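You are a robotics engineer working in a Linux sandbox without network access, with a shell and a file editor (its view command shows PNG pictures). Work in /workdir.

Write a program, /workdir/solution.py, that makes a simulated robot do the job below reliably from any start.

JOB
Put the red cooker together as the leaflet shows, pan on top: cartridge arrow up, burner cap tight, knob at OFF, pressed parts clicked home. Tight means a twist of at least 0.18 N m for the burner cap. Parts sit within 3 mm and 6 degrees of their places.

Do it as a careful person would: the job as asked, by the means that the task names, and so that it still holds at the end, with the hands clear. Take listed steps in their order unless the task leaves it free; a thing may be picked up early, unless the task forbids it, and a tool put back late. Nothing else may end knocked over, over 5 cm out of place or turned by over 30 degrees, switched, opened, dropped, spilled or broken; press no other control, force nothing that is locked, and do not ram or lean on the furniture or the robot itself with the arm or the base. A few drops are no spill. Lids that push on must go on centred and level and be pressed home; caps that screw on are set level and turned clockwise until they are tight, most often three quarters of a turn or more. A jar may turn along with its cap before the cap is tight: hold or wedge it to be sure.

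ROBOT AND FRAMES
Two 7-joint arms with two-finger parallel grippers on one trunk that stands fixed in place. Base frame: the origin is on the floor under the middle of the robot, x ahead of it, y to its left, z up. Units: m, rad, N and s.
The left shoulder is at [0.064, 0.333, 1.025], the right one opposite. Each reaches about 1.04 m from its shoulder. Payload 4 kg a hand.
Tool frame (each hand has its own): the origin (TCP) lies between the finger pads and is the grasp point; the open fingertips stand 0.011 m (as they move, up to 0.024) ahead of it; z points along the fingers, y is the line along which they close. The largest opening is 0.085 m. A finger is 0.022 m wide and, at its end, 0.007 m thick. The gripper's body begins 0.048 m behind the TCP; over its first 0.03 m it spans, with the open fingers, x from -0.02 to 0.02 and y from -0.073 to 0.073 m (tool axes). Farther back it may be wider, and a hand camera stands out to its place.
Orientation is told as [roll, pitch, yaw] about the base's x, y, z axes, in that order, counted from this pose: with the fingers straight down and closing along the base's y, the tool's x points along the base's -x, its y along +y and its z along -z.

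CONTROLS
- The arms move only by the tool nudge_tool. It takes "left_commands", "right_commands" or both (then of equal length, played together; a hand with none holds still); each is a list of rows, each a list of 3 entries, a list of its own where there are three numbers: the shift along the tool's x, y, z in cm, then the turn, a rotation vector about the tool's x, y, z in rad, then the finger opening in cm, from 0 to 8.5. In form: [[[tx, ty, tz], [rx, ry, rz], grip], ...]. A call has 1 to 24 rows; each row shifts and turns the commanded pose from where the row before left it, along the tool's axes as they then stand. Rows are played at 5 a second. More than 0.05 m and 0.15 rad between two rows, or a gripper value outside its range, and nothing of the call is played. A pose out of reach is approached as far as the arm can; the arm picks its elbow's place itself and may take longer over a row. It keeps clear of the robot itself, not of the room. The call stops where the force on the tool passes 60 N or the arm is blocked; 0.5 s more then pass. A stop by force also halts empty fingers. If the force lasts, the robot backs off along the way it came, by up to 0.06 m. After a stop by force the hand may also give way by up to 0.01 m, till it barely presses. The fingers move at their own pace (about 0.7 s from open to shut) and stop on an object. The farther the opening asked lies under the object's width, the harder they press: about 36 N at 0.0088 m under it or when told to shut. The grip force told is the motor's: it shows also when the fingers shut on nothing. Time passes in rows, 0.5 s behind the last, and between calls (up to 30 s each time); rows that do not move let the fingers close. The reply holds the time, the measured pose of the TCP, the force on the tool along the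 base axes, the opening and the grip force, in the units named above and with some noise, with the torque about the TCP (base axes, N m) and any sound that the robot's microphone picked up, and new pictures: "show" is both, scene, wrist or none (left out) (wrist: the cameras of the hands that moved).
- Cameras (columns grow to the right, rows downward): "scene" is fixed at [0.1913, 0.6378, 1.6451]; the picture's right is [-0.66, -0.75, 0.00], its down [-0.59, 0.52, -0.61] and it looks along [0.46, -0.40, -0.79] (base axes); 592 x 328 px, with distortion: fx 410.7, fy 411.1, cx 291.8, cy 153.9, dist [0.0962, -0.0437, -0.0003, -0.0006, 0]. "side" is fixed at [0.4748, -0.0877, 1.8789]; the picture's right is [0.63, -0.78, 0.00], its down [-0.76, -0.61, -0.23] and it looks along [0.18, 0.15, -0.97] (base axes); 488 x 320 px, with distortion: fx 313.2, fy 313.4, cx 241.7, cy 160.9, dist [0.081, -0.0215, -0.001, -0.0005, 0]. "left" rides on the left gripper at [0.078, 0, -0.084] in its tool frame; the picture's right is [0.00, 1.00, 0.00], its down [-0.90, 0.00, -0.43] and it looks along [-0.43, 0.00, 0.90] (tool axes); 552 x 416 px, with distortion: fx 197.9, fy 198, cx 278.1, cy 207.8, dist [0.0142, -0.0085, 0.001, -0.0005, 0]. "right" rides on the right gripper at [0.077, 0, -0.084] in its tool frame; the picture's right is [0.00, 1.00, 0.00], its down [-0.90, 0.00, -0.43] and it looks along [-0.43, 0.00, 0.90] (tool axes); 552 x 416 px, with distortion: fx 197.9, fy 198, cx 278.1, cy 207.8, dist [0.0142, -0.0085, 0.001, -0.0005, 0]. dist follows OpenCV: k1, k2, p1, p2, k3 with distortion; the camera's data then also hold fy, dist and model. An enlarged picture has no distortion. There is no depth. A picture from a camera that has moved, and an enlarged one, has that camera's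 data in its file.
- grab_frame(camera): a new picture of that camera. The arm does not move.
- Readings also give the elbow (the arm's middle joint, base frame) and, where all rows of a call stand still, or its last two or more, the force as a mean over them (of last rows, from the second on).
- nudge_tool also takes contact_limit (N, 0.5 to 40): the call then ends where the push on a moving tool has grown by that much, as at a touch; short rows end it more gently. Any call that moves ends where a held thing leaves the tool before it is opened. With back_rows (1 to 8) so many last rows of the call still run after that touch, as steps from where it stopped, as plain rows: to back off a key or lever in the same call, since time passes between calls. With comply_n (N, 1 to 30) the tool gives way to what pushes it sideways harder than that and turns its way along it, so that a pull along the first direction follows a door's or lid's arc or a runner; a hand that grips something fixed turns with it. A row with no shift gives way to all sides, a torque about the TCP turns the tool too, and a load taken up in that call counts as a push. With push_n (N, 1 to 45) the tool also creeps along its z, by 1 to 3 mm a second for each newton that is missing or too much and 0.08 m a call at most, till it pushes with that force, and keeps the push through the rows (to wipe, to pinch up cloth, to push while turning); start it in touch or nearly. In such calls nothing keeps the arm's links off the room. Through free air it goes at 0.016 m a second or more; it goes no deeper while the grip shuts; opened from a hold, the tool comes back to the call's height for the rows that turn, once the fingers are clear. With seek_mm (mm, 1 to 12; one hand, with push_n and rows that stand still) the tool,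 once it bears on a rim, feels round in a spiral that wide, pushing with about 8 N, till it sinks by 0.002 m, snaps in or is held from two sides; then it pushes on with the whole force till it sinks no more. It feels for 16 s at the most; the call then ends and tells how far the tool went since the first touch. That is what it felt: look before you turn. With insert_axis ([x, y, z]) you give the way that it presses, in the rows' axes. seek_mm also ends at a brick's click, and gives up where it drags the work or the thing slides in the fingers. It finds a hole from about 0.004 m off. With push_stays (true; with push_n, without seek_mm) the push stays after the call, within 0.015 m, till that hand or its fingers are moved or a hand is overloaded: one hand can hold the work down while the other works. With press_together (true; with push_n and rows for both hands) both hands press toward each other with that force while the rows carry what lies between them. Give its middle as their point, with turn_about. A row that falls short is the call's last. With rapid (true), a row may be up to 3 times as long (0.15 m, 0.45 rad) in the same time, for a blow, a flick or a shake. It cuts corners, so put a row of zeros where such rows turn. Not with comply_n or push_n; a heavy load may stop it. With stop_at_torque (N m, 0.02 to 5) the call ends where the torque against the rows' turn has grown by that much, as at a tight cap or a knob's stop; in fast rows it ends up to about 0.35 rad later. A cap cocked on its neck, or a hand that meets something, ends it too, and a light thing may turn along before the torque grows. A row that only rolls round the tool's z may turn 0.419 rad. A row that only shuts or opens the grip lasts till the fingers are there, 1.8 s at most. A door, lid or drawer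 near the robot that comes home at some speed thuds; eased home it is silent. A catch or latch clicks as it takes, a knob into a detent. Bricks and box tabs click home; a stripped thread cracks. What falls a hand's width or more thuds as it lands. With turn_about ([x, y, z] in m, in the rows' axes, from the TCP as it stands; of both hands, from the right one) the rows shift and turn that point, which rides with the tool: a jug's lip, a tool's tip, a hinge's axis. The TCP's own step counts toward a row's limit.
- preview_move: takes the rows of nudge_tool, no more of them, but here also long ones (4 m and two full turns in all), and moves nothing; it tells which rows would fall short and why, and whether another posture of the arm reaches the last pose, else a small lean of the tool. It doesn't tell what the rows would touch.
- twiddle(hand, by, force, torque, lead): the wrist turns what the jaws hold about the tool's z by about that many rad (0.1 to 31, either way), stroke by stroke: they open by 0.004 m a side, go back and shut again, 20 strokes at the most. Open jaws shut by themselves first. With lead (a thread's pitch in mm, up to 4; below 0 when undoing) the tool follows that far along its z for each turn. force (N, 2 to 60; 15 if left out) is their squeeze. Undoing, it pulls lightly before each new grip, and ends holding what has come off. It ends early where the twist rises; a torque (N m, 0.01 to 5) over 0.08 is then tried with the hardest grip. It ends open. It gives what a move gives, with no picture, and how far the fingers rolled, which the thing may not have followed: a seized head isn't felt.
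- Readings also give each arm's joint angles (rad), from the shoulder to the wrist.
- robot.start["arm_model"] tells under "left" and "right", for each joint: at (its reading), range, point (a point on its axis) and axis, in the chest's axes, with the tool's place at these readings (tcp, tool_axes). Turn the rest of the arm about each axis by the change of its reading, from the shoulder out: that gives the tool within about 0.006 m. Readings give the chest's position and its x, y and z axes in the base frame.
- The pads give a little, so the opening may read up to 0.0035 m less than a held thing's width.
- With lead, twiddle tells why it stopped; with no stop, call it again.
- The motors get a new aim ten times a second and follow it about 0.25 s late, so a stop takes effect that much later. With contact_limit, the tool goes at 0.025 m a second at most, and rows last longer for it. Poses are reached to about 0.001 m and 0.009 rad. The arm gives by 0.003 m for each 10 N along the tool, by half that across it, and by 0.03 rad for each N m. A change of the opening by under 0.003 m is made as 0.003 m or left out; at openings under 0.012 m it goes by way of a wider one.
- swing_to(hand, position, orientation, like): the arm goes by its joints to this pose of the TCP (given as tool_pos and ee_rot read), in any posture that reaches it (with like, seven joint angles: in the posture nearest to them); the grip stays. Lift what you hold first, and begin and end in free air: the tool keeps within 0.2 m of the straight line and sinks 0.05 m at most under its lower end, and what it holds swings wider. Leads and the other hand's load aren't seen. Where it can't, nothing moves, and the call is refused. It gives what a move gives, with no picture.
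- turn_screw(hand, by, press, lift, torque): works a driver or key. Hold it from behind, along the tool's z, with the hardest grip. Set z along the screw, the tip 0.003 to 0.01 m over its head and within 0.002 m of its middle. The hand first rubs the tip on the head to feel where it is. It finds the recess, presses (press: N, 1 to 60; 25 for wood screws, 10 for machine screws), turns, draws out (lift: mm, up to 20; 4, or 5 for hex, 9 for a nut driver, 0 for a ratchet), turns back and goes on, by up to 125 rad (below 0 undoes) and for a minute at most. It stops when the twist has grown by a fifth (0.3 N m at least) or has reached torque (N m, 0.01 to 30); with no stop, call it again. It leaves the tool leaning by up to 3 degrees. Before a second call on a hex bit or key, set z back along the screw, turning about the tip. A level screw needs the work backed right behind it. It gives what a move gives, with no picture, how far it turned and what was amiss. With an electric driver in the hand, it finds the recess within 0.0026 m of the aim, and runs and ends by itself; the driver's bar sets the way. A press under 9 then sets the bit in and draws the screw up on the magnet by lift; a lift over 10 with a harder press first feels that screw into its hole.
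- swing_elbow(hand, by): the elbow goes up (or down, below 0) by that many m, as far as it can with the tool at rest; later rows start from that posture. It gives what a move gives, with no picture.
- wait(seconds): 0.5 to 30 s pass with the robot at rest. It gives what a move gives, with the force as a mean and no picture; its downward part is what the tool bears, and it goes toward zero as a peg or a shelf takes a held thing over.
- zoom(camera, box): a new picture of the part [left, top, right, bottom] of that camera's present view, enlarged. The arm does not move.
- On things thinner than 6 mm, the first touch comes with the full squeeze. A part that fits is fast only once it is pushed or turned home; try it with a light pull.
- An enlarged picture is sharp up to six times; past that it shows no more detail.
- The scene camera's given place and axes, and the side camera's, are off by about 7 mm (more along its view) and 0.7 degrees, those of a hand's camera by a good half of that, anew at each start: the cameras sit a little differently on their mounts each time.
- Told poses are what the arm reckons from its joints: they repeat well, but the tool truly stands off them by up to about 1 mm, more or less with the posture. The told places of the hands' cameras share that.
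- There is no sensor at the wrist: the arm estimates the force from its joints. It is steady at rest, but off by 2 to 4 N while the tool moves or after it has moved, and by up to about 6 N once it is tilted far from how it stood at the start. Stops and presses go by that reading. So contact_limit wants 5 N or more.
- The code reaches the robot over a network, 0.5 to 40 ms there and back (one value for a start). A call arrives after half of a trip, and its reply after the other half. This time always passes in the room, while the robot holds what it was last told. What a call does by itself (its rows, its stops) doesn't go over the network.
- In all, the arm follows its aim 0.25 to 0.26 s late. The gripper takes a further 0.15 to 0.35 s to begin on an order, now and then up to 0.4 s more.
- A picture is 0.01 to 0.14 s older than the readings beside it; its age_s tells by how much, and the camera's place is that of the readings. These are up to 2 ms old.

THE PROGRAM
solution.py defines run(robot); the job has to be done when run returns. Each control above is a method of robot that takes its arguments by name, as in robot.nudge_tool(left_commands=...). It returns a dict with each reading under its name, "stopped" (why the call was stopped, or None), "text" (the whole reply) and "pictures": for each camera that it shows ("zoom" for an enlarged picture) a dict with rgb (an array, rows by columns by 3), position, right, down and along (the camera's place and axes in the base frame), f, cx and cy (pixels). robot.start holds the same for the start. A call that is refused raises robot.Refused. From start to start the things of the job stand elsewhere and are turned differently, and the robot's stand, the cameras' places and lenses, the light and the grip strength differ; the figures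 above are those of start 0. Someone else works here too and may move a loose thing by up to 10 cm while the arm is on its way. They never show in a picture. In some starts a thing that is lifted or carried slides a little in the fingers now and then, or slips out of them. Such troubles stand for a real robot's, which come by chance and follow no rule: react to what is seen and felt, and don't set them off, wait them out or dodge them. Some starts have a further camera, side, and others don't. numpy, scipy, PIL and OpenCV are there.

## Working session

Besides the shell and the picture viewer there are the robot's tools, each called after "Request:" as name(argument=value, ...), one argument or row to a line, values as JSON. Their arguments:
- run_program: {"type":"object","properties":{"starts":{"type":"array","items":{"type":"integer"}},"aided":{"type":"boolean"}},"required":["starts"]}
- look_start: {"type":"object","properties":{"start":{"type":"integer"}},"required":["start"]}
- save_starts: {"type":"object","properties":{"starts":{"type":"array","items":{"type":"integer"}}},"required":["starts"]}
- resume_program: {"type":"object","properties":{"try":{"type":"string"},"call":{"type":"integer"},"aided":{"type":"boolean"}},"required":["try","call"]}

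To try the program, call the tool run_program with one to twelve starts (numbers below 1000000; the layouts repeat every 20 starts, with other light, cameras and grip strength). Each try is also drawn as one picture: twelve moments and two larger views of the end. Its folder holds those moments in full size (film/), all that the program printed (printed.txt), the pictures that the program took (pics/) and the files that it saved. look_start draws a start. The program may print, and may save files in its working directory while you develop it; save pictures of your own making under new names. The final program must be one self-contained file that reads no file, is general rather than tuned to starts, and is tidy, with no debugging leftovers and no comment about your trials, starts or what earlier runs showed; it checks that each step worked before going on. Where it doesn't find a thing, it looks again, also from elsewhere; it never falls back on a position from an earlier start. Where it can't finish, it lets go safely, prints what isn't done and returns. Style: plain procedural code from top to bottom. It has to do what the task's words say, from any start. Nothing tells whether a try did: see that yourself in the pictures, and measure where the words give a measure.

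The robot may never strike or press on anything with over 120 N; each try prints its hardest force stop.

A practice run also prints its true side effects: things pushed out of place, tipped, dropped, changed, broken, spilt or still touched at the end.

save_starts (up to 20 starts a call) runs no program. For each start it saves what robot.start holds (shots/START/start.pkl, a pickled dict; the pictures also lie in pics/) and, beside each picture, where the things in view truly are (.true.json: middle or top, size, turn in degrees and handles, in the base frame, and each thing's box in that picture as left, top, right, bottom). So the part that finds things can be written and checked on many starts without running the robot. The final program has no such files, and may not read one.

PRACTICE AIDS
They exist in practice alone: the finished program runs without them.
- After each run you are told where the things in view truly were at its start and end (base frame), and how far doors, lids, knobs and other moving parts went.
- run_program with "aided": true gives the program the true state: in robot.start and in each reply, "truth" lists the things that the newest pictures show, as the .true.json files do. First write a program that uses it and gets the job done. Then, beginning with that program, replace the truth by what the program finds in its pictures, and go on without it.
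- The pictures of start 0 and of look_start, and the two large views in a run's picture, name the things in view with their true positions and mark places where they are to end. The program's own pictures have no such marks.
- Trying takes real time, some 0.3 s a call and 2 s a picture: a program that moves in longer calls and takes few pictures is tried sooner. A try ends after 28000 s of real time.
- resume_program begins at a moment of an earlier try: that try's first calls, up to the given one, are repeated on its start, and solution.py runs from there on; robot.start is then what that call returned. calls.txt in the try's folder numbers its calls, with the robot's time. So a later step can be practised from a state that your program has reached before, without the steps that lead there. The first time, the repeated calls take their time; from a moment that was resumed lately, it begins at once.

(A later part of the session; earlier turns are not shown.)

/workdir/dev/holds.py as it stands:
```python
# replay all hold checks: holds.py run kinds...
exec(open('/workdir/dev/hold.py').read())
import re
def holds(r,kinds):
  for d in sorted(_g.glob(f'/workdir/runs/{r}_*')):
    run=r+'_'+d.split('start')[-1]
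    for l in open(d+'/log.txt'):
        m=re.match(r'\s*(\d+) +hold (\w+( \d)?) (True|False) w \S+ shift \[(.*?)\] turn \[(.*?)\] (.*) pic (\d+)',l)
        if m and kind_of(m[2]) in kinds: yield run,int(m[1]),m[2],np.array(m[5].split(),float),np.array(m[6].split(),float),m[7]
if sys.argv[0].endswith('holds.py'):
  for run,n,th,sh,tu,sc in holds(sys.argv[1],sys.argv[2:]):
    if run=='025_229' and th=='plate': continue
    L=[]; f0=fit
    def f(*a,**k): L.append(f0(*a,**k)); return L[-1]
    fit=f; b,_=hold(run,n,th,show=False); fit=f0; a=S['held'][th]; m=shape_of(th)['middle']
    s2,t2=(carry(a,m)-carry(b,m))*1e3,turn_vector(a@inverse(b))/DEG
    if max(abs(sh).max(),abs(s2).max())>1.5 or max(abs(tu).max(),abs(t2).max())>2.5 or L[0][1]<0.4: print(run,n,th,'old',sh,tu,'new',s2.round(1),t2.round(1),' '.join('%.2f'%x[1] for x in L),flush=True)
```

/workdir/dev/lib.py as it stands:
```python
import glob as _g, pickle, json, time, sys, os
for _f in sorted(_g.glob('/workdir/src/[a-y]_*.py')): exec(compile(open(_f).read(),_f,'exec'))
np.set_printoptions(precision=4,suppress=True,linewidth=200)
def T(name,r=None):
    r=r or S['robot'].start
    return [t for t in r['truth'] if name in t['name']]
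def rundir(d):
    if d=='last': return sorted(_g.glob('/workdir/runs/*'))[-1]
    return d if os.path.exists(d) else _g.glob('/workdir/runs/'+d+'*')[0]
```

```bash
cd /workdir && cat src/l_handle.py src/k_locate.py
```

```text
# ---------------------------------------------------------------- taking and putting

def pose_in_hand(thing):
    return tool_pose(S["hand"]) @ S["held"][thing]


def tool_for(thing, goal, rise=0):
    return shifted(goal @ inverse(S["held"][thing]), EZ * rise)


def check_hold(thing):
    """See how the part lies between the fingers, for it may have slid. False if it is gone."""
    hand, shape, pose = S["hand"], shape_of(thing), pose_in_hand(thing)
    if opening(hand) < S["width"] - 5 * MM:
        return False
    view, tool = look(hand, ball(carry(pose, shape["middle"]), shape["radius"] + 8 * MM)), tool_pose(hand)
    view["opening"], view["fixed along"], axes = max(view["opening"] - 1.5 * MM, 0), tool[:3, 1], tool[:3, :3]
    tips = carry(tool, EZ * (finger_tip(S["width"]) - 6 * MM))
    pivot, shifts = carry(inverse(pose), tips), grid(np.arange(-12, 13, 2), [0], np.arange(-6, 15, 2)) * MM @ axes.T
    stayed, slid = fit(shape, pose, [view], (0.7, 0.3, 0.7, 0.5, 1, 1), (), (3, 2, 1.5, 1.5), axes, pose, pivot), []
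    for angle in range(-72, 73, 6) if thing in PRESSED and stayed[1] < BELIEVED else range(-18, 19, 6):
        tilted = nudged(pose, np.r_[0, 0, 0, 0, angle * DEG, 0], tips, axes)
        scores = scan(view, shape, [tilted], shifts, 1.5 * MM)[0] - 4 * np.linalg.norm(shifts, axis=1)
        for seed in [shifted(tilted, shifts[scores.argmax()])] + [pose] * (angle == 0):
            found, merit = fit(shape, seed, [view], (2, 0.5, 2, 1.5, 5, 3), (), (4, 2.5, 1.5, 1.5), axes, tilted, pivot)
            slide, tilt = np.linalg.norm(carry(found, pivot) - tips), np.linalg.norm(turn_vector(found @ inverse(pose)))
            slid.append((found, merit - 0.06 - 12 * slide - min(0.2 * tilt, 0.1)))
    pose, score = max([stayed, *slid], key=lambda found: found[1])
    if score > 0.3:
        S["held"][thing] = inverse(tool) @ pose
    return score > 0.3 or opening(hand) > max(S["width"] - 2 * MM, 2 * MM)


def lower(hand, depth, newtons, step=2 * MM):
    """Go straight down until the push has grown that much. True at a touch."""
    return not move(hand, shifted(tool_pose(hand), -depth * EZ), step, contact_limit=newtons)


def let_go(thing, width):
    hand = S["hand"]
    S["where"][thing] = pose_in_hand(thing)
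    S["held"].clear()
    set_grip(hand, width)
    move(hand, within_reach(hand, backed(tool_pose(hand), 0.045)), 0.015)


def note_loss(thing):
    """The part has left the fingers: it is to be looked for under the place where that was noticed."""
    pose = pose_in_hand(thing)
    S["held"].clear()
    points = carry(pose, shape_of(thing)["corners"])
    S["where"][thing] = shifted(pose, EZ * (support(points, thing) - points[:, 2]).max())
    set_grip(S["hand"], 0.06)


def take_hold(thing, way, views):
    """Close the fingers on a part as planned. False if it is no longer there."""
    hand, shape, width = way["hand"], shape_of(thing), way["grip"]["width"]
    least = way["grip"].get("least", width)
    if not travel(hand, within_reach(hand, backed(way["pick"], 0.045))):
        return False
    set_grip(hand, way["wide"])
    view = look(hand, ball(middle_of(thing), shape["radius"] + 8 * MM))
    pose, _ = fit(shape, S["where"][thing], views + [view], (2, 2, 2, 3, 3, 3), others_than(thing), (3, 1.5, 1.5))
    if likeness(shape, [pose], [view], others_than(thing)) < 0.25:
        return False
    tips = carry(way["pick"], EZ * finger_tip(width))
    pick = shifted(way["pick"], carry(pose @ inverse(S["where"][thing]), tips) - tips)
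    settle(hand, backed(pick, 0.012))
    move(hand, pick, 0.004, contact_limit=8)
    set_grip(hand, max(least - 12 * MM, 0))
    short = (inverse(tool_pose(hand)) @ pick)[:3, 3] * [1, 0, 1]
    S["held"][thing], S["width"] = frame(short) @ inverse(way["grip"]["pose"]), min(least, opening(hand) + MM)
    S["taken from"] = pose_in_hand(thing)
    del S["where"][thing]
    if not least - 4.5 * MM < opening(hand) < width + 4.5 * MM:
        let_go(thing, way["wide"])
    return thing in S["held"]


def lift(thing, way):
    """Raise the part a little. False if it is fast or does not come along."""
    hand = way["hand"]
    free = move(hand, within_reach(hand, shifted(tool_pose(hand), 0.03 * EZ)), 0.005, contact_limit=14)
    S["fast"][thing] = S["fast"].get(thing) and not free
    if not check_hold(thing):
        note_loss(thing)
    elif not free:
        put_back(thing, way)
    return thing in S["held"]


def squared(thing, goal):
    """The goal, turned about its axis to suit the hold if the part is round."""
    if kind_of(thing) not in ROUND:
        return goal
    pose = pose_in_hand(thing)
    return frame(goal[:3, 3], swing(pose[:3, 2], goal[:3, 2]) @ pose[:3, :3])


def carry_over(thing, goal, rise):
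    """Bring the held part over a goal. False if the arm did not get there or the part is lost."""
    hand = S["hand"]
    arrived = travel(hand, within_reach(hand, tool_for(thing, goal, rise)))
    if not check_hold(thing):
        note_loss(thing)
    return arrived and thing in S["held"]


def set_into(thing, goal, rise):
    """Lower the held part into a place made for it, feeling for the way in if need be. True once it is in."""
    hand, depth = S["hand"], SEATS[thing][2] * MM
    settle(hand, tool_for(thing, goal, rise + 4 * MM))
    lower(hand, rise + 0.012, 6, 3 * MM)
    if (pose_in_hand(thing) - goal)[2, 3] > depth:
        play(hand, [STILL] * 4, push_n=10, seek_mm=4, insert_axis=(-EZ @ tool_pose(hand)[:3, :3]).tolist())
        lower(hand, 0.05, 6)
    return (pose_in_hand(thing) - goal)[2, 3] < depth


def put_down(thing, goal, release):
    """Set the held part down on something level, or a prong into the rack."""
    hand, arrived = S["hand"], carry_over(thing, goal, 0.03)
    if arrived and thing in PRONGS:
        set_into(thing, goal, 0.011)
    elif thing in S["held"]:
        if arrived:
            settle(hand, tool_for(thing, squared(thing, goal), 6 * MM))
        lower(hand, 0.25, 5)
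    if thing in S["held"]:
        let_go(thing, release)


def put_back(thing, way):
    if np.linalg.norm(pose_in_hand(thing)[:2, 3] - S["taken from"][:2, 3]) > 5 * MM:
        return put_down(thing, S["taken from"], way["wide"])
    lower(S["hand"], 0.06, 5)
    let_go(thing, way["wide"])


def rake_out(thing):
    """Draw a part into the open, and look again at what the hand came near. False if there is no way to."""
    way = plan_rake(thing)
    if way is None:
        return False
    hand = way["hand"]
    if travel(hand, within_reach(hand, backed(way["first"], 0.045))):
        set_grip(hand, way["wide"])
        settle(hand, backed(way["first"], 0.012))
        if move(hand, way["first"], 0.004, contact_limit=8) and move(hand, way["last"], 0.004, contact_limit=10):
            set_grip(hand, 0.008)
        set_grip(hand, way["wide"])
        S["where"][thing] = shifted(S["where"][thing], (tool_pose(hand) - way["first"])[:3, 3] * [1, 1, 0])
        fingers = cKDTree(carry(tool_pose(hand), cloud(hand_shape(way["wide"]))))
        move(hand, within_reach(hand, backed(tool_pose(hand), 0.06)), 0.015)
        set_grip(hand, 0.085)
        for name in set(SEATS) & set(S["where"]) - {thing}:
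            if gap(shape_of(name), S["where"][name], fingers, 4 * MM, -1) < 4 * MM:
                locate(name)
    return True


# ---------------------------------------------------------------- seating

STROKE, THREAD_PITCH, CAP_TORQUE = 90 * DEG, 1.2, 0.3


def peeping_pose(thing, over):
    """A tool pose near `over` from which the camera sees most of the case past a large load."""
    hand, things, points = S["hand"], obstacles(), carry(S["where"]["case"], MODELS["case"]["points"])
    points = points[np.linalg.norm(points - carry(seat_of(thing), shape_of(thing)["middle"]), axis=1) < 0.14]

    def seen(tool):
        camera = tool @ S["mount"][hand]
        covers = [(shape_of(thing), tool @ S["held"][thing]), (hand_shape(opening(hand)), tool), *others_than()]
        covered = np.any([hidden(points, camera[:3, 3] + 0.01 * camera[:3, 2], *cover) for cover in covers], axis=0)
        return (~covered & (unit(points - camera[:3, 3]) @ camera[:3, 2] > 0.75)).sum()

    poses = [shifted(over, 0.09 * heading(k * np.pi / 4) + 0.03 * EZ) for k in range(8)]
    poses = [pose for pose in poses if reach_margin(hand, pose) > 0 and hand_gap(hand, pose, things, 0.012) >= 0.012]
    return max(poses + [over], key=seen)


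def bring_over_seat(thing, offset, rise):
    """Carry the part over its seat and see where the case is from there. False if either fails."""
    hand, goal, views = S["hand"], S["where"]["case"] @ offset, []
    middle = carry(goal, shape_of(thing)["middle"] * [1, 1, 0])
    large = shape_of(thing)["radius"] > 0.06
    if large and travel(hand, peeping_pose(thing, tool_for(thing, goal, rise))):
        views.append(look(hand, ball(middle, 0.14)))
    if not carry_over(thing, goal, rise):
        return False
    views += [look(hand, ball(middle, radius)) for radius in ([0.18] if large else [0.13, 0.05])]
    return refit_case(views, S["where"]["case"])


def press_home(hand):
    """Press ever harder until the part clicks."""
    clicks = S["clicks"]
    for newtons in (20, 32, 40):
        lower(hand, 0.045, newtons, 3 * MM)
        if S["clicks"] > clicks:
            break


def stroke_pose():
    """Where the tool begins each stroke on the cap, so that the fingers stay off the spark pin."""
    return seat_of("cap") @ frame(GRIPS["cap"][0]["pose"][:3, 3], tool_axes(np.zeros(3), STROKE / 2))


def screw_on(hand):
    """Turn the cap stroke by stroke. True once it is tight."""
    for _ in range(30):
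        reply = call("twiddle", hand=hand, by=STROKE, force=15, torque=CAP_TORQUE, lead=THREAD_PITCH)
        S["grip"][hand] = opening(hand)
        if "stopped" in reply["text"]:
            return "torque asked" in reply["text"]
        move(hand, stroke_pose())
    return False


def fasten(thing, way, clicks):
    """Press or screw home a part that stands on its seat, and let it go."""
    if thing in PRESSED and S["clicks"] == clicks:
        press_home(way["hand"])
    S["fast"][thing] = screw_on(way["hand"]) if thing == "cap" else S["clicks"] > clicks or S["fast"].get(thing)
    let_go(thing, way["release"])


def right_in_place(thing, way):
    """Set right a part that stands in its seat: a prong draws the plate along, the knob is turned. Then fasten it."""
    hand, clicks, tool = way["hand"], S["clicks"], tool_for(thing, squared(thing, way["goal"]))
    level = frame(np.r_[tool[:2, 3], tool_pose(hand)[2, 3]], tool[:3, :3])
    if thing == "knob":
        move(hand, level, stop_at_torque=0.5)
    elif thing in PRONGS:
        move(hand, level, MM, contact_limit=8)
    elif thing == "cap":
        set_grip(hand, way["release"])
    fasten(thing, way, clicks)


def put_on_seat(thing, way):
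    """Bring the held part into its seat and fasten it, or else put it back and see whether the case has been moved."""
    rise, clicks = SEATS[thing][1] * MM, S["clicks"]
    offset = inverse(S["where"]["case"]) @ way["goal"]
    if thing == "cap":
        offset = SEATS[thing][0] @ spin(STROKE / 2 - bearing(way["grip"]["pose"][:3, 0]))
    for _ in range(2):
        if not bring_over_seat(thing, offset, rise + 0.015):
            break
        if set_into(thing, squared(thing, S["where"]["case"] @ offset), rise) or S["clicks"] > clicks:
            return fasten(thing, way, clicks)
        if not lift(thing, way):
            break
    if thing in S["held"]:
        put_back(thing, way)
        find_case()


# ---------------------------------------------------------------- keeping track of things

WORK_AREA = np.array([0.69, 0.1, 0.75])
SURVEY_STANDS = [(0, 0), (-0.06, 0.2), (0.08, -0.1), (0.04, 0.08)]
LARGEST_FIRST = ("plate", "hood", "cartridge", "pan", "drum", "cap", "knob", "lever", "pin")
# The likeness from which a find is worth a closer look, from which it is believed, and from which no better one is sought.
LIKELY, BELIEVED, CERTAIN = 0.3, 0.42, 0.55


def join_up():
    """From here on, the case and the parts seated on it count as one shape."""
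    pieces = [piece for name, offset in S["seated"].items() for piece in placed(SHAPES[kind_of(name)][0], offset)]
    S["cooker"] = model(CASE + pieces, 4)


def nearest_hand(point):
    return min(HANDS, key=lambda hand: np.linalg.norm(point - shoulder(hand)) - 0.06 * (hand == S["hand"]))


def overview(hand, y, outward):
    """One wide picture and three closer ones of a stretch of the table."""
    middle = np.array([WORK_AREA[0], y, WORK_AREA[2]])
    travel(hand, looking_pose(hand, middle + (outward - 0.145) * EX, 0.42, 6 * DEG, 0, 0))
    corners = grid((-0.105, 0.105), (-0.14, 0.14), [0])
    return look(hand, ball(middle, 0.3)), [look(hand, middle + x * EX + corners) for x in (-0.16, 0, 0.16)]


def survey(sideways, outward):
    stops = (("right", -0.42), ("right", -0.21), ("left", 0), ("left", 0.21), ("left", 0.42))
    views = [overview(hand, WORK_AREA[1] + y + sideways, outward) for hand, y in stops]
    return [wide for wide, _ in views], [tile for _, tiles in views for tile in tiles]


def spot(thing, wides, tiles, manner=IN_THE_OPEN):
    """Where a survey's pictures seem to show a thing, the likeliest place first."""
    views = wides if shape_of(thing)["radius"] > 0.06 else tiles
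    return spot_in(thing, views, S["where"]["board"][:3, 3] - 0.03 * EX, (0.24, 0.66), manner, wides)


def level_fit(pose, views, height_slack, turn_slack=2):
    """Fit the case, which stands level."""
    pose = frame(pose[:3, 3]) @ spin(bearing(pose[:3, 0]))
    return fit(shape_of("case"), pose, views, (6, 6, height_slack, 0.02, 0.02, turn_slack), others_than("case"), (8, 4, 2, 1.5))


def refit_case(views, near):
    """Fit the case anew. False if the pictures do not show it near that pose."""
    on_board = shifted(near, EZ * (S["where"]["board"] - near)[2, 3])
    case, score = level_fit(on_board, views, 0.5, 0.4 if S["held"] else 2)
    if score > BELIEVED:
        S["where"]["case"] = case
    return score > BELIEVED


def find_case():
    """Look for the case round the place where it last was."""
    case = S["where"]["case"]
    views = close_views(S["hand"], "case", case, [0.26])
    return any(refit_case(views, pose) for pose, _ in [*spot_in("case", views, case[:3, 3], (0.15, 0.15)), (case, 0)])


def misfit(thing):
    """How far a part is from its seat: sideways and up (m), and turned (rad)."""
    pose, middle = S["where"][thing], shape_of(thing)["middle"]
    goals = alike(thing, seat_of(thing))
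    turned_by = min(np.linalg.norm(turn_vector(inverse(goal) @ pose)) for goal in goals)
    if kind_of(thing) in ROUND:
        turned_by = angle_between(pose[:3, 2], EZ)
    shift = carry(pose, middle) - carry(goals[0], middle)
    return np.linalg.norm(shift[:2]), shift[2], turned_by


def true_up(hand, pads):
    """Tune a hand's camera on the case. False if the case does not show in the same place in all of the pictures."""
    mount, views = S["mount"][hand], close_views(hand, "case", S["where"]["case"], [0.15], 3)
    if not views:
        return False
    seeds = [shifted(S["where"]["case"], EZ * rise * MM) for rise in (-8, 0, 8)]
    case = tune_mount(hand, pads, views, best_first(level_fit(seed, views, 5) for seed in seeds)[0][0])
    if min(fit(MODELS["case"], case, [view], (0.5,) * 3 + (0.1,) * 3)[1] for view in views) < 0.5:
        S["mount"][hand] = mount
        return False
    S["where"]["case"] = case
    return True


def find_cooker(wides, tiles, pads):
    """Find the case, true up both cameras on it, and find the board with its rack of prongs."""
    for hand in HANDS:
        note_cast(hand, [view for view in wides if view["hand"] == hand])
    for pose, _ in spot("case", wides, tiles)[:1]:
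        S["where"]["case"] = pose
        if all(true_up(hand, pads[hand]) for hand in HANDS):
            S["where"]["board"] = S["where"]["fixtures"] = board_pose(wides, S["where"]["case"])[0]
            S["where"].update({name: S["where"]["board"] @ seat(x, y, 0, -90) for name, (x, y) in zip(PRONGS, RACK)})
            return True
    return False


def take_stock():
    """Survey the table until the cooker and all of its parts are found. False if the cooker is not."""
    S["where"]["board"], found = frame(WORK_AREA), False
    for hand in HANDS:
        swing_arm(hand, parking_pose(hand))
    pads = {hand: pad_views(hand) for hand in HANDS}
    for hand in HANDS:
        mount_from_pads(hand, pads[hand])
    for stand in SURVEY_STANDS:
        wides, tiles = survey(*stand)
        found = found or find_cooker(wides, tiles, pads)
        for thing in [thing for thing in LARGEST_FIRST if found and thing not in S["where"]]:
            S["where"].update({thing: pose for pose, score in spot(thing, wides, tiles)[:1] if score > BELIEVED})
        if set(SEATS) <= set(S["where"]):
            break
    return found


def look_at(thing):
    """Fit a part to two pictures from close by, and the case too if it is on it. None if the part is not there."""
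    pose, middle = S["where"][thing], middle_of(thing)
    radii = [shape_of(thing)["radius"] + 0.02] + [0.15] * bool(misfit(thing)[0] < 0.02)
    views = close_views(nearest_hand(middle), thing, pose, radii)
    close, score = views[::len(radii)], 0
    for manner in (AT_REST, TUMBLED):
        if views and score < CERTAIN:
            pose, score = best_pose(thing, close, np.r_[middle[:2], ground(middle)], pose, manner)
    if score > BELIEVED:
        points = carry(pose, shape_of(thing)["corners"])
        S["where"][thing] = shifted(pose, EZ * max((ground(points, -4 * MM) - points[:, 2]).max(), 0))
    if len(radii) > 1 and views and not refit_case(views, S["where"]["case"]):
        find_case()
    return close if score > BELIEVED else None


def search_near(thing):
    """Where a part seems to be, round the place where it last was; open ground comes first."""
    middle = middle_of(thing)
    centre = np.r_[middle[:2], ground(middle)]
    views = close_views(nearest_hand(middle), thing, shifted(S["where"][thing], centre - middle), [0.15])
    return (find for manner in (IN_THE_OPEN, ON_TOP, TUMBLED) for find in spot_in(thing, views, centre, (0.16, 0.16), manner))


def look_at_each(thing, finds):
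    """Look closely at the likely finds until one of them is the part."""
    for pose, score in finds:
        S["where"][thing] = pose
        views = score > LIKELY and look_at(thing)
        if views:
            return views
    S["where"].pop(thing, None)
    return None


def locate(thing):
    """Find a part: where it last was, near there, or anywhere. Returns the close pictures of it."""
    views = thing in S["where"] and (look_at(thing) or look_at_each(thing, search_near(thing)))
    for stand in SURVEY_STANDS[1:]:
        if not views:
            pictures = survey(*stand)
            finds = (find for manner in (IN_THE_OPEN, ON_TOP, TUMBLED) for find in spot(thing, *pictures, manner))
            views = look_at_each(thing, finds)
    return views
```

```bash
cd /workdir && cat dev/hold.py dev/rv.py; (time timeout 550 python3 dev/holds.py 031 prong) 2>&1 | cut -c1-170 | tail -40
```

```text
exec(open('/workdir/dev/rv.py').read())
def hold(run,n,th,h0=None,show=True):
    v=rv(run,n); held=S['held'][th] if h0 is None else h0
    S['hand']=v['hand']; S['held'][th]=held; g=globals()
    g['look']=lambda h,p: dict(v); g['tool_pose']=lambda h: v['tool']; g['opening']=lambda h: v['opening']
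    L=[]; f0=fit
    def f(*a,**k):
        r=f0(*a,**k); L.append(r); return r
    g['fit']=f; r=check_hold(th); g['fit']=f0
    if show:
        for P,sc in L: print(n,round(sc,2),ps(inverse(v['tool']@held)@P))
    return held,over(v,[(shape_of(th),pose_in_hand(th))],n)
exec(open('/workdir/dev/lib.py').read()); exec(open('/workdir/dev/viz.py').read())
import warnings; warnings.filterwarnings('ignore')
def rv(run,n):
    v=pickle.load(open(_g.glob(f"/workdir/runs/{run.replace('_','_start')}/views/{n:04d}.pkl")[0],'rb')); S.update(v.pop('S')); [S['where'].pop(k,0) for k in S['seated']]; join_up(); v['rgb']=cv2.imdecode(v['rgb'],1); v['loads']=[(shape_of(t),v['tool']@h) for t,h in S['held'].items()]; return v
def rvs(run,lo,hi):
    ns=[int(f[-8:-4]) for f in sorted(_g.glob(f"/workdir/runs/{run.replace('_','_start')}/views/*.pkl"))]
    return [rv(run,n) for n in ns if lo<=n<=hi]
def state(run,n=None):
    fs=sorted(_g.glob(f"/workdir/runs/{run.replace('_','_start')}/state_*.pkl"),key=lambda f:int(f.split('_')[-1][:-4]))
    S.update(pickle.load(open(fs[-1] if n is None else [f for f in fs if f.endswith(f'_{n}.pkl')][0],'rb'))); [S['where'].pop(k,0) for k in S['seated']]; join_up()
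def pose6(*a): return frame(np.array(a[:3])*MM,Rotation.from_euler('xyz',np.array(a[3:])*DEG).as_matrix())
def sideview(v,P,ur,vr,k,grid=5):
    e=carry(inverse(P),camera_pose(v)[:3,3]); return ortho(v,P@spin(bearing(e)),ur,vr,k,grid,ax=(1,2),flip=(1,-1))
031_302 316 prong 3 old [0.  0.1 3.1] [-0.3 -2.5 -0.1] new [1.2 0.4 2.6] [-1.3 -6.2 -0.3] 0.51 0.61 0.71 0.71 0.69 0.69 0.41 0.40 0.51
031_302 349 prong 4 old [ 0.7  0.2 -4.4] [0.1 1.9 0. ] new [ 0.8  0.2 -4.4] [0.1 1.8 0. ] 0.40 0.44 0.47 0.80 0.80 0.80 0.80 0.68 0.68
031_304 265 prong 2 old [ 0.1  0.1 -0.1] [ 0.2 -0.1  0.2] new [-5.  -0.1 -2.7] [ 0.2 -9.5  0.8] 0.41 0.65 0.65 0.28 0.21 0.41 0.35 0.37 0.38
031_304 294 prong 3 old [ 2.  -0.3  0.3] [ 0.3  5.1 -0.5] new [ 2.  -0.3  0.3] [ 0.3  5.  -0.5] 0.62 0.37 0.34 0.66 0.67 0.67 0.67 0.62 0.55
031_305 291 prong 2 old [ 0.1 -0.2 -0.4] [0.4 0.2 0.4] new [ 0.1 -0.1 -0.4] [0.2 0.3 0.4] 0.37 0.36 0.37 0.37 0.37 0.38 0.29 0.28 0.23
031_308 273 prong 2 old [ 0.2  0.1 -0.2] [-0.3 -0.1  0. ] new [-4.7  0.1 -2.9] [-0.3 -8.9 -0. ] 0.38 0.57 0.59 0.30 0.30 0.38 0.30 0.30 0.29
031_308 303 prong 3 old [ 0.6 -0.  -0.4] [-0.7 -1.4  0.3] new [-0.7  0.   0.9] [-0.7 -6.8  0.3] 0.37 0.48 0.47 0.43 0.56 0.56 0.32 0.30 0.36
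031_308 316 prong 3 old [4.  0.2 7. ] [ 0.3  6.7 -0.3] new [4.  0.2 6.9] [ 0.3  6.7 -0.3] 0.47 0.75 0.74 0.74 0.74 0.59 0.74 0.55 0.40
031_308 328 prong 3 old [-3.6 -0.1  2.9] [-0.1 -0.4  0.1] new [-0.3 -0.1 -0.2] [ 0.  -1.1  0.5] 0.59 0.56 0.56 0.45 0.70 0.60 0.50 0.49 0.46
031_308 331 prong 3 old [ 0.1  0.  -0. ] [ 0.1  0.3 -0.2] new [-2.5  0.1  3. ] [ 0.2 -8.3 -0.3] 0.41 0.57 0.54 0.42 0.42 0.42 0.26 0.30 0.23
031_308 392 prong 4 old [ 2.1  0.3 -7. ] [0.3 3.9 0.3] new [ 2.   0.2 -7.4] [0.3 2.4 0.5] 0.41 0.43 0.52 0.81 0.81 0.43 0.80 0.66 0.67
031_310 270 prong 2 old [-0.   0.1 -0.1] [0.  0.1 0.2] new [-2.6  0.   2.5] [-0.3 -7.4  0.1] 0.47 0.62 0.59 0.48 0.48 0.48 0.33 0.29 0.25
031_310 301 prong 3 old [ 0.  -0.5 -0.1] [ 1.2 -0.2  0.1] new [-4.  -0.6  3.7] [ 1.2 -9.6  0. ] 0.44 0.59 0.43 0.44 0.47 0.45 0.32 0.32 0.23
031_313 310 prong 2 old [-0.2  0.1 -0. ] [ 0.  -0.  -0.2] new [-0.2  0.1 -0. ] [ 0.  -0.  -0.2] 0.40 0.45 0.38 0.47 0.40 0.38 0.30 0.30 0.24
031_313 379 prong 4 old [ 0.5  0.1 -4.2] [ 0.3  3.2 -0.2] new [ 0.5  0.1 -4.2] [ 0.3  3.2 -0.2] 0.38 0.45 0.53 0.79 0.79 0.79 0.79 0.66 0.66
031_314 283 prong 2 old [1.8 0.1 1.5] [-0.1 -1.   0.2] new [1.8 0.1 1.5] [-0.1 -0.9  0.2] 0.46 0.55 0.49 0.29 0.45 0.46 0.38 0.46 0.39
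031_314 315 prong 3 old [-0.2  0.  -0.2] [0.1 0.1 0.5] new [-1.9  0.   2.8] [  0.2 -14.    0.4] 0.52 0.66 0.66 0.53 0.39 0.50 0.35 0.35 0.43

real	0m27.049s
user	0m24.782s
sys	0m1.963s
```

```bash
cd /workdir && grep -n "painted down\|painted(LIGHT, line((-32" /tmp/src_031/*.py | cut -c1-220; grep -n -A8 "^PRONG = " /tmp/src_031/e_parts.py | tail -3| cut -c1-200; cat src/h_find.py; cat dev/sub.py
```

```text
/tmp/src_031/e_parts.py:71:         + painted(LIGHT, line((-32, 0, 45), (22, 0, 45))))
/tmp/src_031/e_parts.py:105:MODELS["drum"]["painted down to"] = 7 * MM
/tmp/src_031/f_fit.py:74:    keep &= spots[:, 2] > spots[:, 2].max(initial=0) - shape.get("painted down to", 1)
72-
73-ARROW = [(0, -3.3, 5), (0, -3.3, 77.5), (-1.3, -9.5, 77.5), (0, 0, 98.3), (-1.3, 9.5, 77.5), (0, 3.3, 77.5), (0, 3.3, 5)]
74-CARTRIDGE = (turned((32.5, 0), (32.5, 104), (14, 121)) + turned((14, 121), (16.3, 126)) + turned((2, 126), (2, 135))


# ---------------------------------------------------------------- finding things

def yaws(count, span=360):
    return [turn(EZ * k * span * DEG / count) for k in range(count)]


def leaning(degrees, turns, count=8):
    return [turn(heading(k * 2 * np.pi / count) * degrees * DEG) @ axes for k in range(count) for axes in turns]


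def lying(count, rolls=1):
    return [yaw @ turn(EY * -np.pi / 2) @ roll for yaw in yaws(count) for roll in yaws(rolls)]


UPRIGHT, UPSIDE_DOWN = [np.eye(3)], [turn(EX * np.pi)]
ON_EITHER_FACE = [yaw @ turn(EX * side * np.pi / 2) for side in (-1, 1) for yaw in yaws(36)]
# For each kind: its main colour, the step of the search (mm), and the ways it may rest.
SEARCH = {"case": (RED, 8, yaws(60)), "plate": (DARK, 7, yaws(15, 90)), "hood": (RED, 6, yaws(36)),
          "cartridge": (ORANGE, 6, lying(30, 6) + yaws(4)),
          "pan": ([DARK, LIGHT], 7, UPRIGHT + leaning(18, UPRIGHT) + leaning(36, UPRIGHT, 20)),
          "prong": ([DARK, LIGHT], 3, yaws(36) + ON_EITHER_FACE),
          "drum": (LIGHT, 3, UPRIGHT + leaning(22, UPRIGHT) + lying(18)[:9]),
          "cap": (GOLD, 3, UPRIGHT + leaning(22, UPRIGHT)),
          "knob": (DARK, 3, yaws(18) + leaning(30, yaws(12)) + lying(18, 8)),
          "lever": (BLUE, 2.5, lying(18) + UPRIGHT + UPSIDE_DOWN + leaning(60, UPRIGHT) + leaning(120, UPRIGHT)),
          "pin": (LIGHT, 2.5, lying(24) + UPRIGHT)}
PRONGS = [f"prong {k + 1}" for k in range(4)]
# The passes of a search: whether the thing is taken to be over others, and whether to have tumbled into any attitude.
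IN_THE_OPEN, ON_TOP, AT_REST, TUMBLED = ([False], False), ([True], False), ([False, True], False), ([False, True], True)


def attitudes(kind):
    """All the ways a part may have come to lean on something, coarsely."""
    spins = {"cartridge": yaws(6), "plate": yaws(6, 90), "hood": yaws(20), "prong": yaws(18), "knob": yaws(12)}.get(kind, UPRIGHT)
    leans = range(12, 61, 12) if kind in ("plate", "hood", "pan") else range(18, 181, 18)
    return [axes for lean in leans for axes in leaning(lean, spins, 1 + int(22 * np.sin(lean * DEG)))]


def kind_of(thing):
    return thing.split()[0]


def shape_of(thing):
    return S["cooker"] if thing == "case" else MODELS[kind_of(thing)]


def body_of(thing):
    """What a search goes by: of the pan only the bowl, as its handle is looked for afterwards."""
    return MODELS["bowl"] if thing == "pan" else shape_of(thing)


def middle_of(thing):
    return carry(S["where"][thing], shape_of(thing)["middle"])


def others_than(*things):
    return [(shape_of(name), pose) for name, pose in S["where"].items() if name not in (*things, "board")]


def ground(points, margin=0):
    """Height of the board or the table under each point."""
    board = S["where"]["board"]
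    beside = (abs(carry(inverse(board), points)[..., :2]) - margin > [0.165, 0.46]).any(-1)
    return board[2, 3] - BOARD_THICKNESS * MM * beside


def support(points, thing):
    """Height of the highest broad thing under each point."""
    height = ground(points)
    for name in {"case", "plate", "hood"} & set(S["where"]) - {thing}:
        surface = carry(S["where"][name], cloud(shape_of(name)))
        _, near = cKDTree(surface[:, :2]).query(points[:, :2], 16, distance_upper_bound=3 * MM)
        height = np.maximum(height, np.r_[surface[:, 2], 0][near].max(1))
    return height


def taken(points, thing):
    """Which points lie within the outlines of the other known things, seen from above."""
    inside = np.zeros(len(points), bool)
    for name in set(S["where"]) - {thing, "board", "fixtures", "pan"}:
        sides = ConvexHull(carry(S["where"][name], shape_of(name)["corners"])[:, :2]).equations
        inside |= (points[:, :2] @ sides[:, :2].T + sides[:, 2] < 0).all(1)
    return inside


def resting(shape, axes):
    """The pose with these axes that rests on the origin."""
    return frame(-np.r_[(axes @ shape["middle"])[:2], (shape["corners"] @ axes[2]).min()], axes)


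def guesses(thing, view, centre, half, manner):
    """The likeliest rough poses of a thing within `half` of `centre`, with their scores."""
    shape, (colour, step, rests), (on_top, tumbled) = body_of(thing), SEARCH[kind_of(thing)], manner
    places = centre + grid(*[np.arange(-reach, reach, step * MM) for reach in half], [0])
    places = places[in_sight(view, shape, places, ()) & (carry(inverse(S["where"]["board"]), places)[:, 0] < LEAFLET_FOOT * MM)]
    if len(places) == 0:
        return []
    places[:, 2] = support(places, thing)
    if tumbled:
        rests, places = attitudes(kind_of(thing)), np.unique(np.r_[places, np.c_[places[:, :2], ground(places)]], axis=0)
    middles = places + EZ * min(abs(shape["corners"] - shape["middle"]).max(0).min(), 0.03)
    size = view["f"] * shape["radius"] / np.linalg.norm(middles.mean(0) - camera_pose(view)[:3, 3])
    share = cv2.blur(colours(view)[np.ravel(colour)].max(0), (int(1.4 * size) | 1,) * 2)
    likely = look_up(share[None], 0, project(view, middles)) > (0.02 if kind_of(thing) == "prong" else 0.06)
    places = places[likely & np.isin(taken(places, thing), on_top)]
    for name in set(PRONGS) & set(S["where"]) - {thing} if kind_of(thing) == "prong" else ():
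        places = places[np.linalg.norm((places - middle_of(name))[:, :2], axis=1) > 0.015]
    if len(places) == 0:
        return []
    poses = [resting(shape, axes) for axes in rests]
    scores = scan(view, shape, poses, places, 0.7 * step * MM)
    return [(shifted(poses[k], places[scores[k].argmax()]), scores[k].max()) for k in np.argsort(-scores.max(1))[:12]]


def best_first(finds):
    return sorted(finds, key=lambda found: -found[1])


def distinct(thing, finds, most):
    """The best of the (pose, score) finds that differ from each other."""
    kept, shape = [], body_of(thing)
    for found in best_first(finds):
        apart = [np.linalg.norm(carry(found[0] - other[0], shape["corners"]), axis=1).mean() for other in kept]
        if min(apart, default=1) > 0.3 * shape["radius"]:
            kept.append(found)
    return kept[:most]


def grounded(thing, finds, leeway):
    """Those of the finds that neither sink into the table nor hang high over it."""
    corners = [carry(pose, body_of(thing)["corners"]) for pose, _ in finds]
    heights = [(points[:, 2] - ground(points, -leeway)).min() for points in corners]
    return best_first(found for found, height in zip(finds, heights) if -leeway < height < 0.13)


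def ways_round(thing, pose, views):
    """The pose and any that looks much like it, unless a handle or end marks decide. The case hides those of a seated hood."""
    if thing == "pan":
        ways = [pose @ spin(angle * DEG) for angle in range(0, 360, 3)]
        return [ways[np.argmax(sum(scan(view, MODELS["handle"], ways, np.zeros((1, 3)), 3 * MM) for view in views))]]
    middle = shape_of(thing)["middle"]
    turns = {"pin": [EX], "drum": [EX], "lever": [EX], "knob": [EZ], "hood": [EZ], "prong": [EZ]}.get(kind_of(thing), [])
    ways = [pose] + [pose @ frame(middle, turn(axis * np.pi)) @ frame(-middle) for axis in turns]
    if thing == "hood" and pose[2, 3] > ground(pose[:3, 3]) + 0.025:
        return [max(ways, key=lambda way: way[:3, 0] @ S["where"][thing][:3, 0])]
    if thing in END_MARKS:
        return [max(ways, key=lambda way: evidence(END_MARKS[thing], way, views, others_than(thing)) + 3 * way[2, 2])]
    return ways


def witnesses(thing, pose, view, views):
    """The view, after the two nearest others that show the thing from elsewhere."""
    shape, others = body_of(thing), others_than(thing)
    middle = carry(pose, [shape["middle"]])
    seeing = [other for other in views
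              if np.linalg.norm(other["tool"] - view["tool"]) > 0.05 and in_sight(other, shape, middle, others)[0]]
    return sorted(seeing, key=lambda other: np.linalg.norm(middle - other["tool"][:3, 3]))[:2] + [view]


def spot_in(thing, views, centre, half, manner=IN_THE_OPEN, wider=()):
    """The best few poses that one of the views suggests and the wider ones bear out, with their likenesses."""
    rough = [(*guess, view) for view in views for guess in guesses(thing, view, centre, half, manner)]
    shape, others, step, finds = body_of(thing), others_than(thing), SEARCH[kind_of(thing)][1], []
    for pose, _, view in distinct(thing, rough, 8):
        pose, _ = fit(shape, pose, [view], (step, step, 3, 10, 10, 10), others, (1.5 * step, step, 2.5))
        seeing = witnesses(thing, pose, view, wider or views)
        found = fit(shape, pose, seeing, (3, 3, 6, 8, 8, 8), others, (step, 2.5, 1.5))
        if thing == "pan":
            found = fit(shape_of(thing), ways_round(thing, found[0], seeing)[0], seeing, (2,) * 6, others, (3, 1.5))
        finds.append(found)
    return distinct(thing, grounded(thing, finds, 0.03 if thing == "case" else 0.009), 4)


def best_pose(thing, views, centre, known, manner):
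    """The pose that agrees best with all of the views, and its likeness."""
    others, step = others_than(thing), SEARCH[kind_of(thing)][1]
    rough = [guess for view in views for guess in guesses(thing, view, centre, (0.03, 0.03), manner)]
    slack, reaches = (6, 6, 6, 15, 15, 15), (2 * step, 1.5 * step, step, 2, 1.5)
    seeds = [known, *(pose for pose, _ in distinct(thing, rough, 6))]
    finds = grounded(thing, [fit(body_of(thing), seed, views, slack, others, reaches) for seed in seeds], 0.005)
    ways = [way for pose, _ in finds[:1] for way in ways_round(thing, pose, views)]
    finds = [fit(shape_of(thing), way, views, slack, others, (4, 2.5, 1.5)) for way in ways]
    return max(finds, key=lambda found: found[1] + 0.02 * (np.linalg.norm(found[0] - known) < 0.5), default=(known, 0))


def board_pose(views, case):
    """The board, which the case stands on."""
    shape, shifts = MODELS["board"], grid(*[np.arange(-0.14, 0.14, 0.007)] * 2, [0])
    poses = [frame(case[:3, 3], turn(EZ * angle)) for angle in np.arange(-8, 9, 2) * DEG]
    scores = sum(scan(view, shape, poses, shifts, 6 * MM) for view in views)
    turned_by, moved_by = np.unravel_index(scores.argmax(), scores.shape)
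    return fit(shape, shifted(poses[turned_by], shifts[moved_by]), views, (8, 8, 0.01, 0.01, 0.01, 2), others_than(), (12, 6, 3))
def sub(f,a,b,n=1):
    f='/workdir/src/'+[x for x in __import__('os').listdir('/workdir/src') if x.startswith(f+'_')][0] if len(f)==1 else f
    s=open(f).read(); assert a in s,(f,a); open(f,'w').write(s.replace(a,b) if n==0 else s.replace(a,b,n))
def between(f,a,b,new):
    f='/workdir/src/'+[x for x in __import__('os').listdir('/workdir/src') if x.startswith(f+'_')][0]
    s=open(f).read(); i=s.index(a); j=s.index(b,i+1) if b else len(s); open(f,'w').write(s[:i]+new+s[j:])
```

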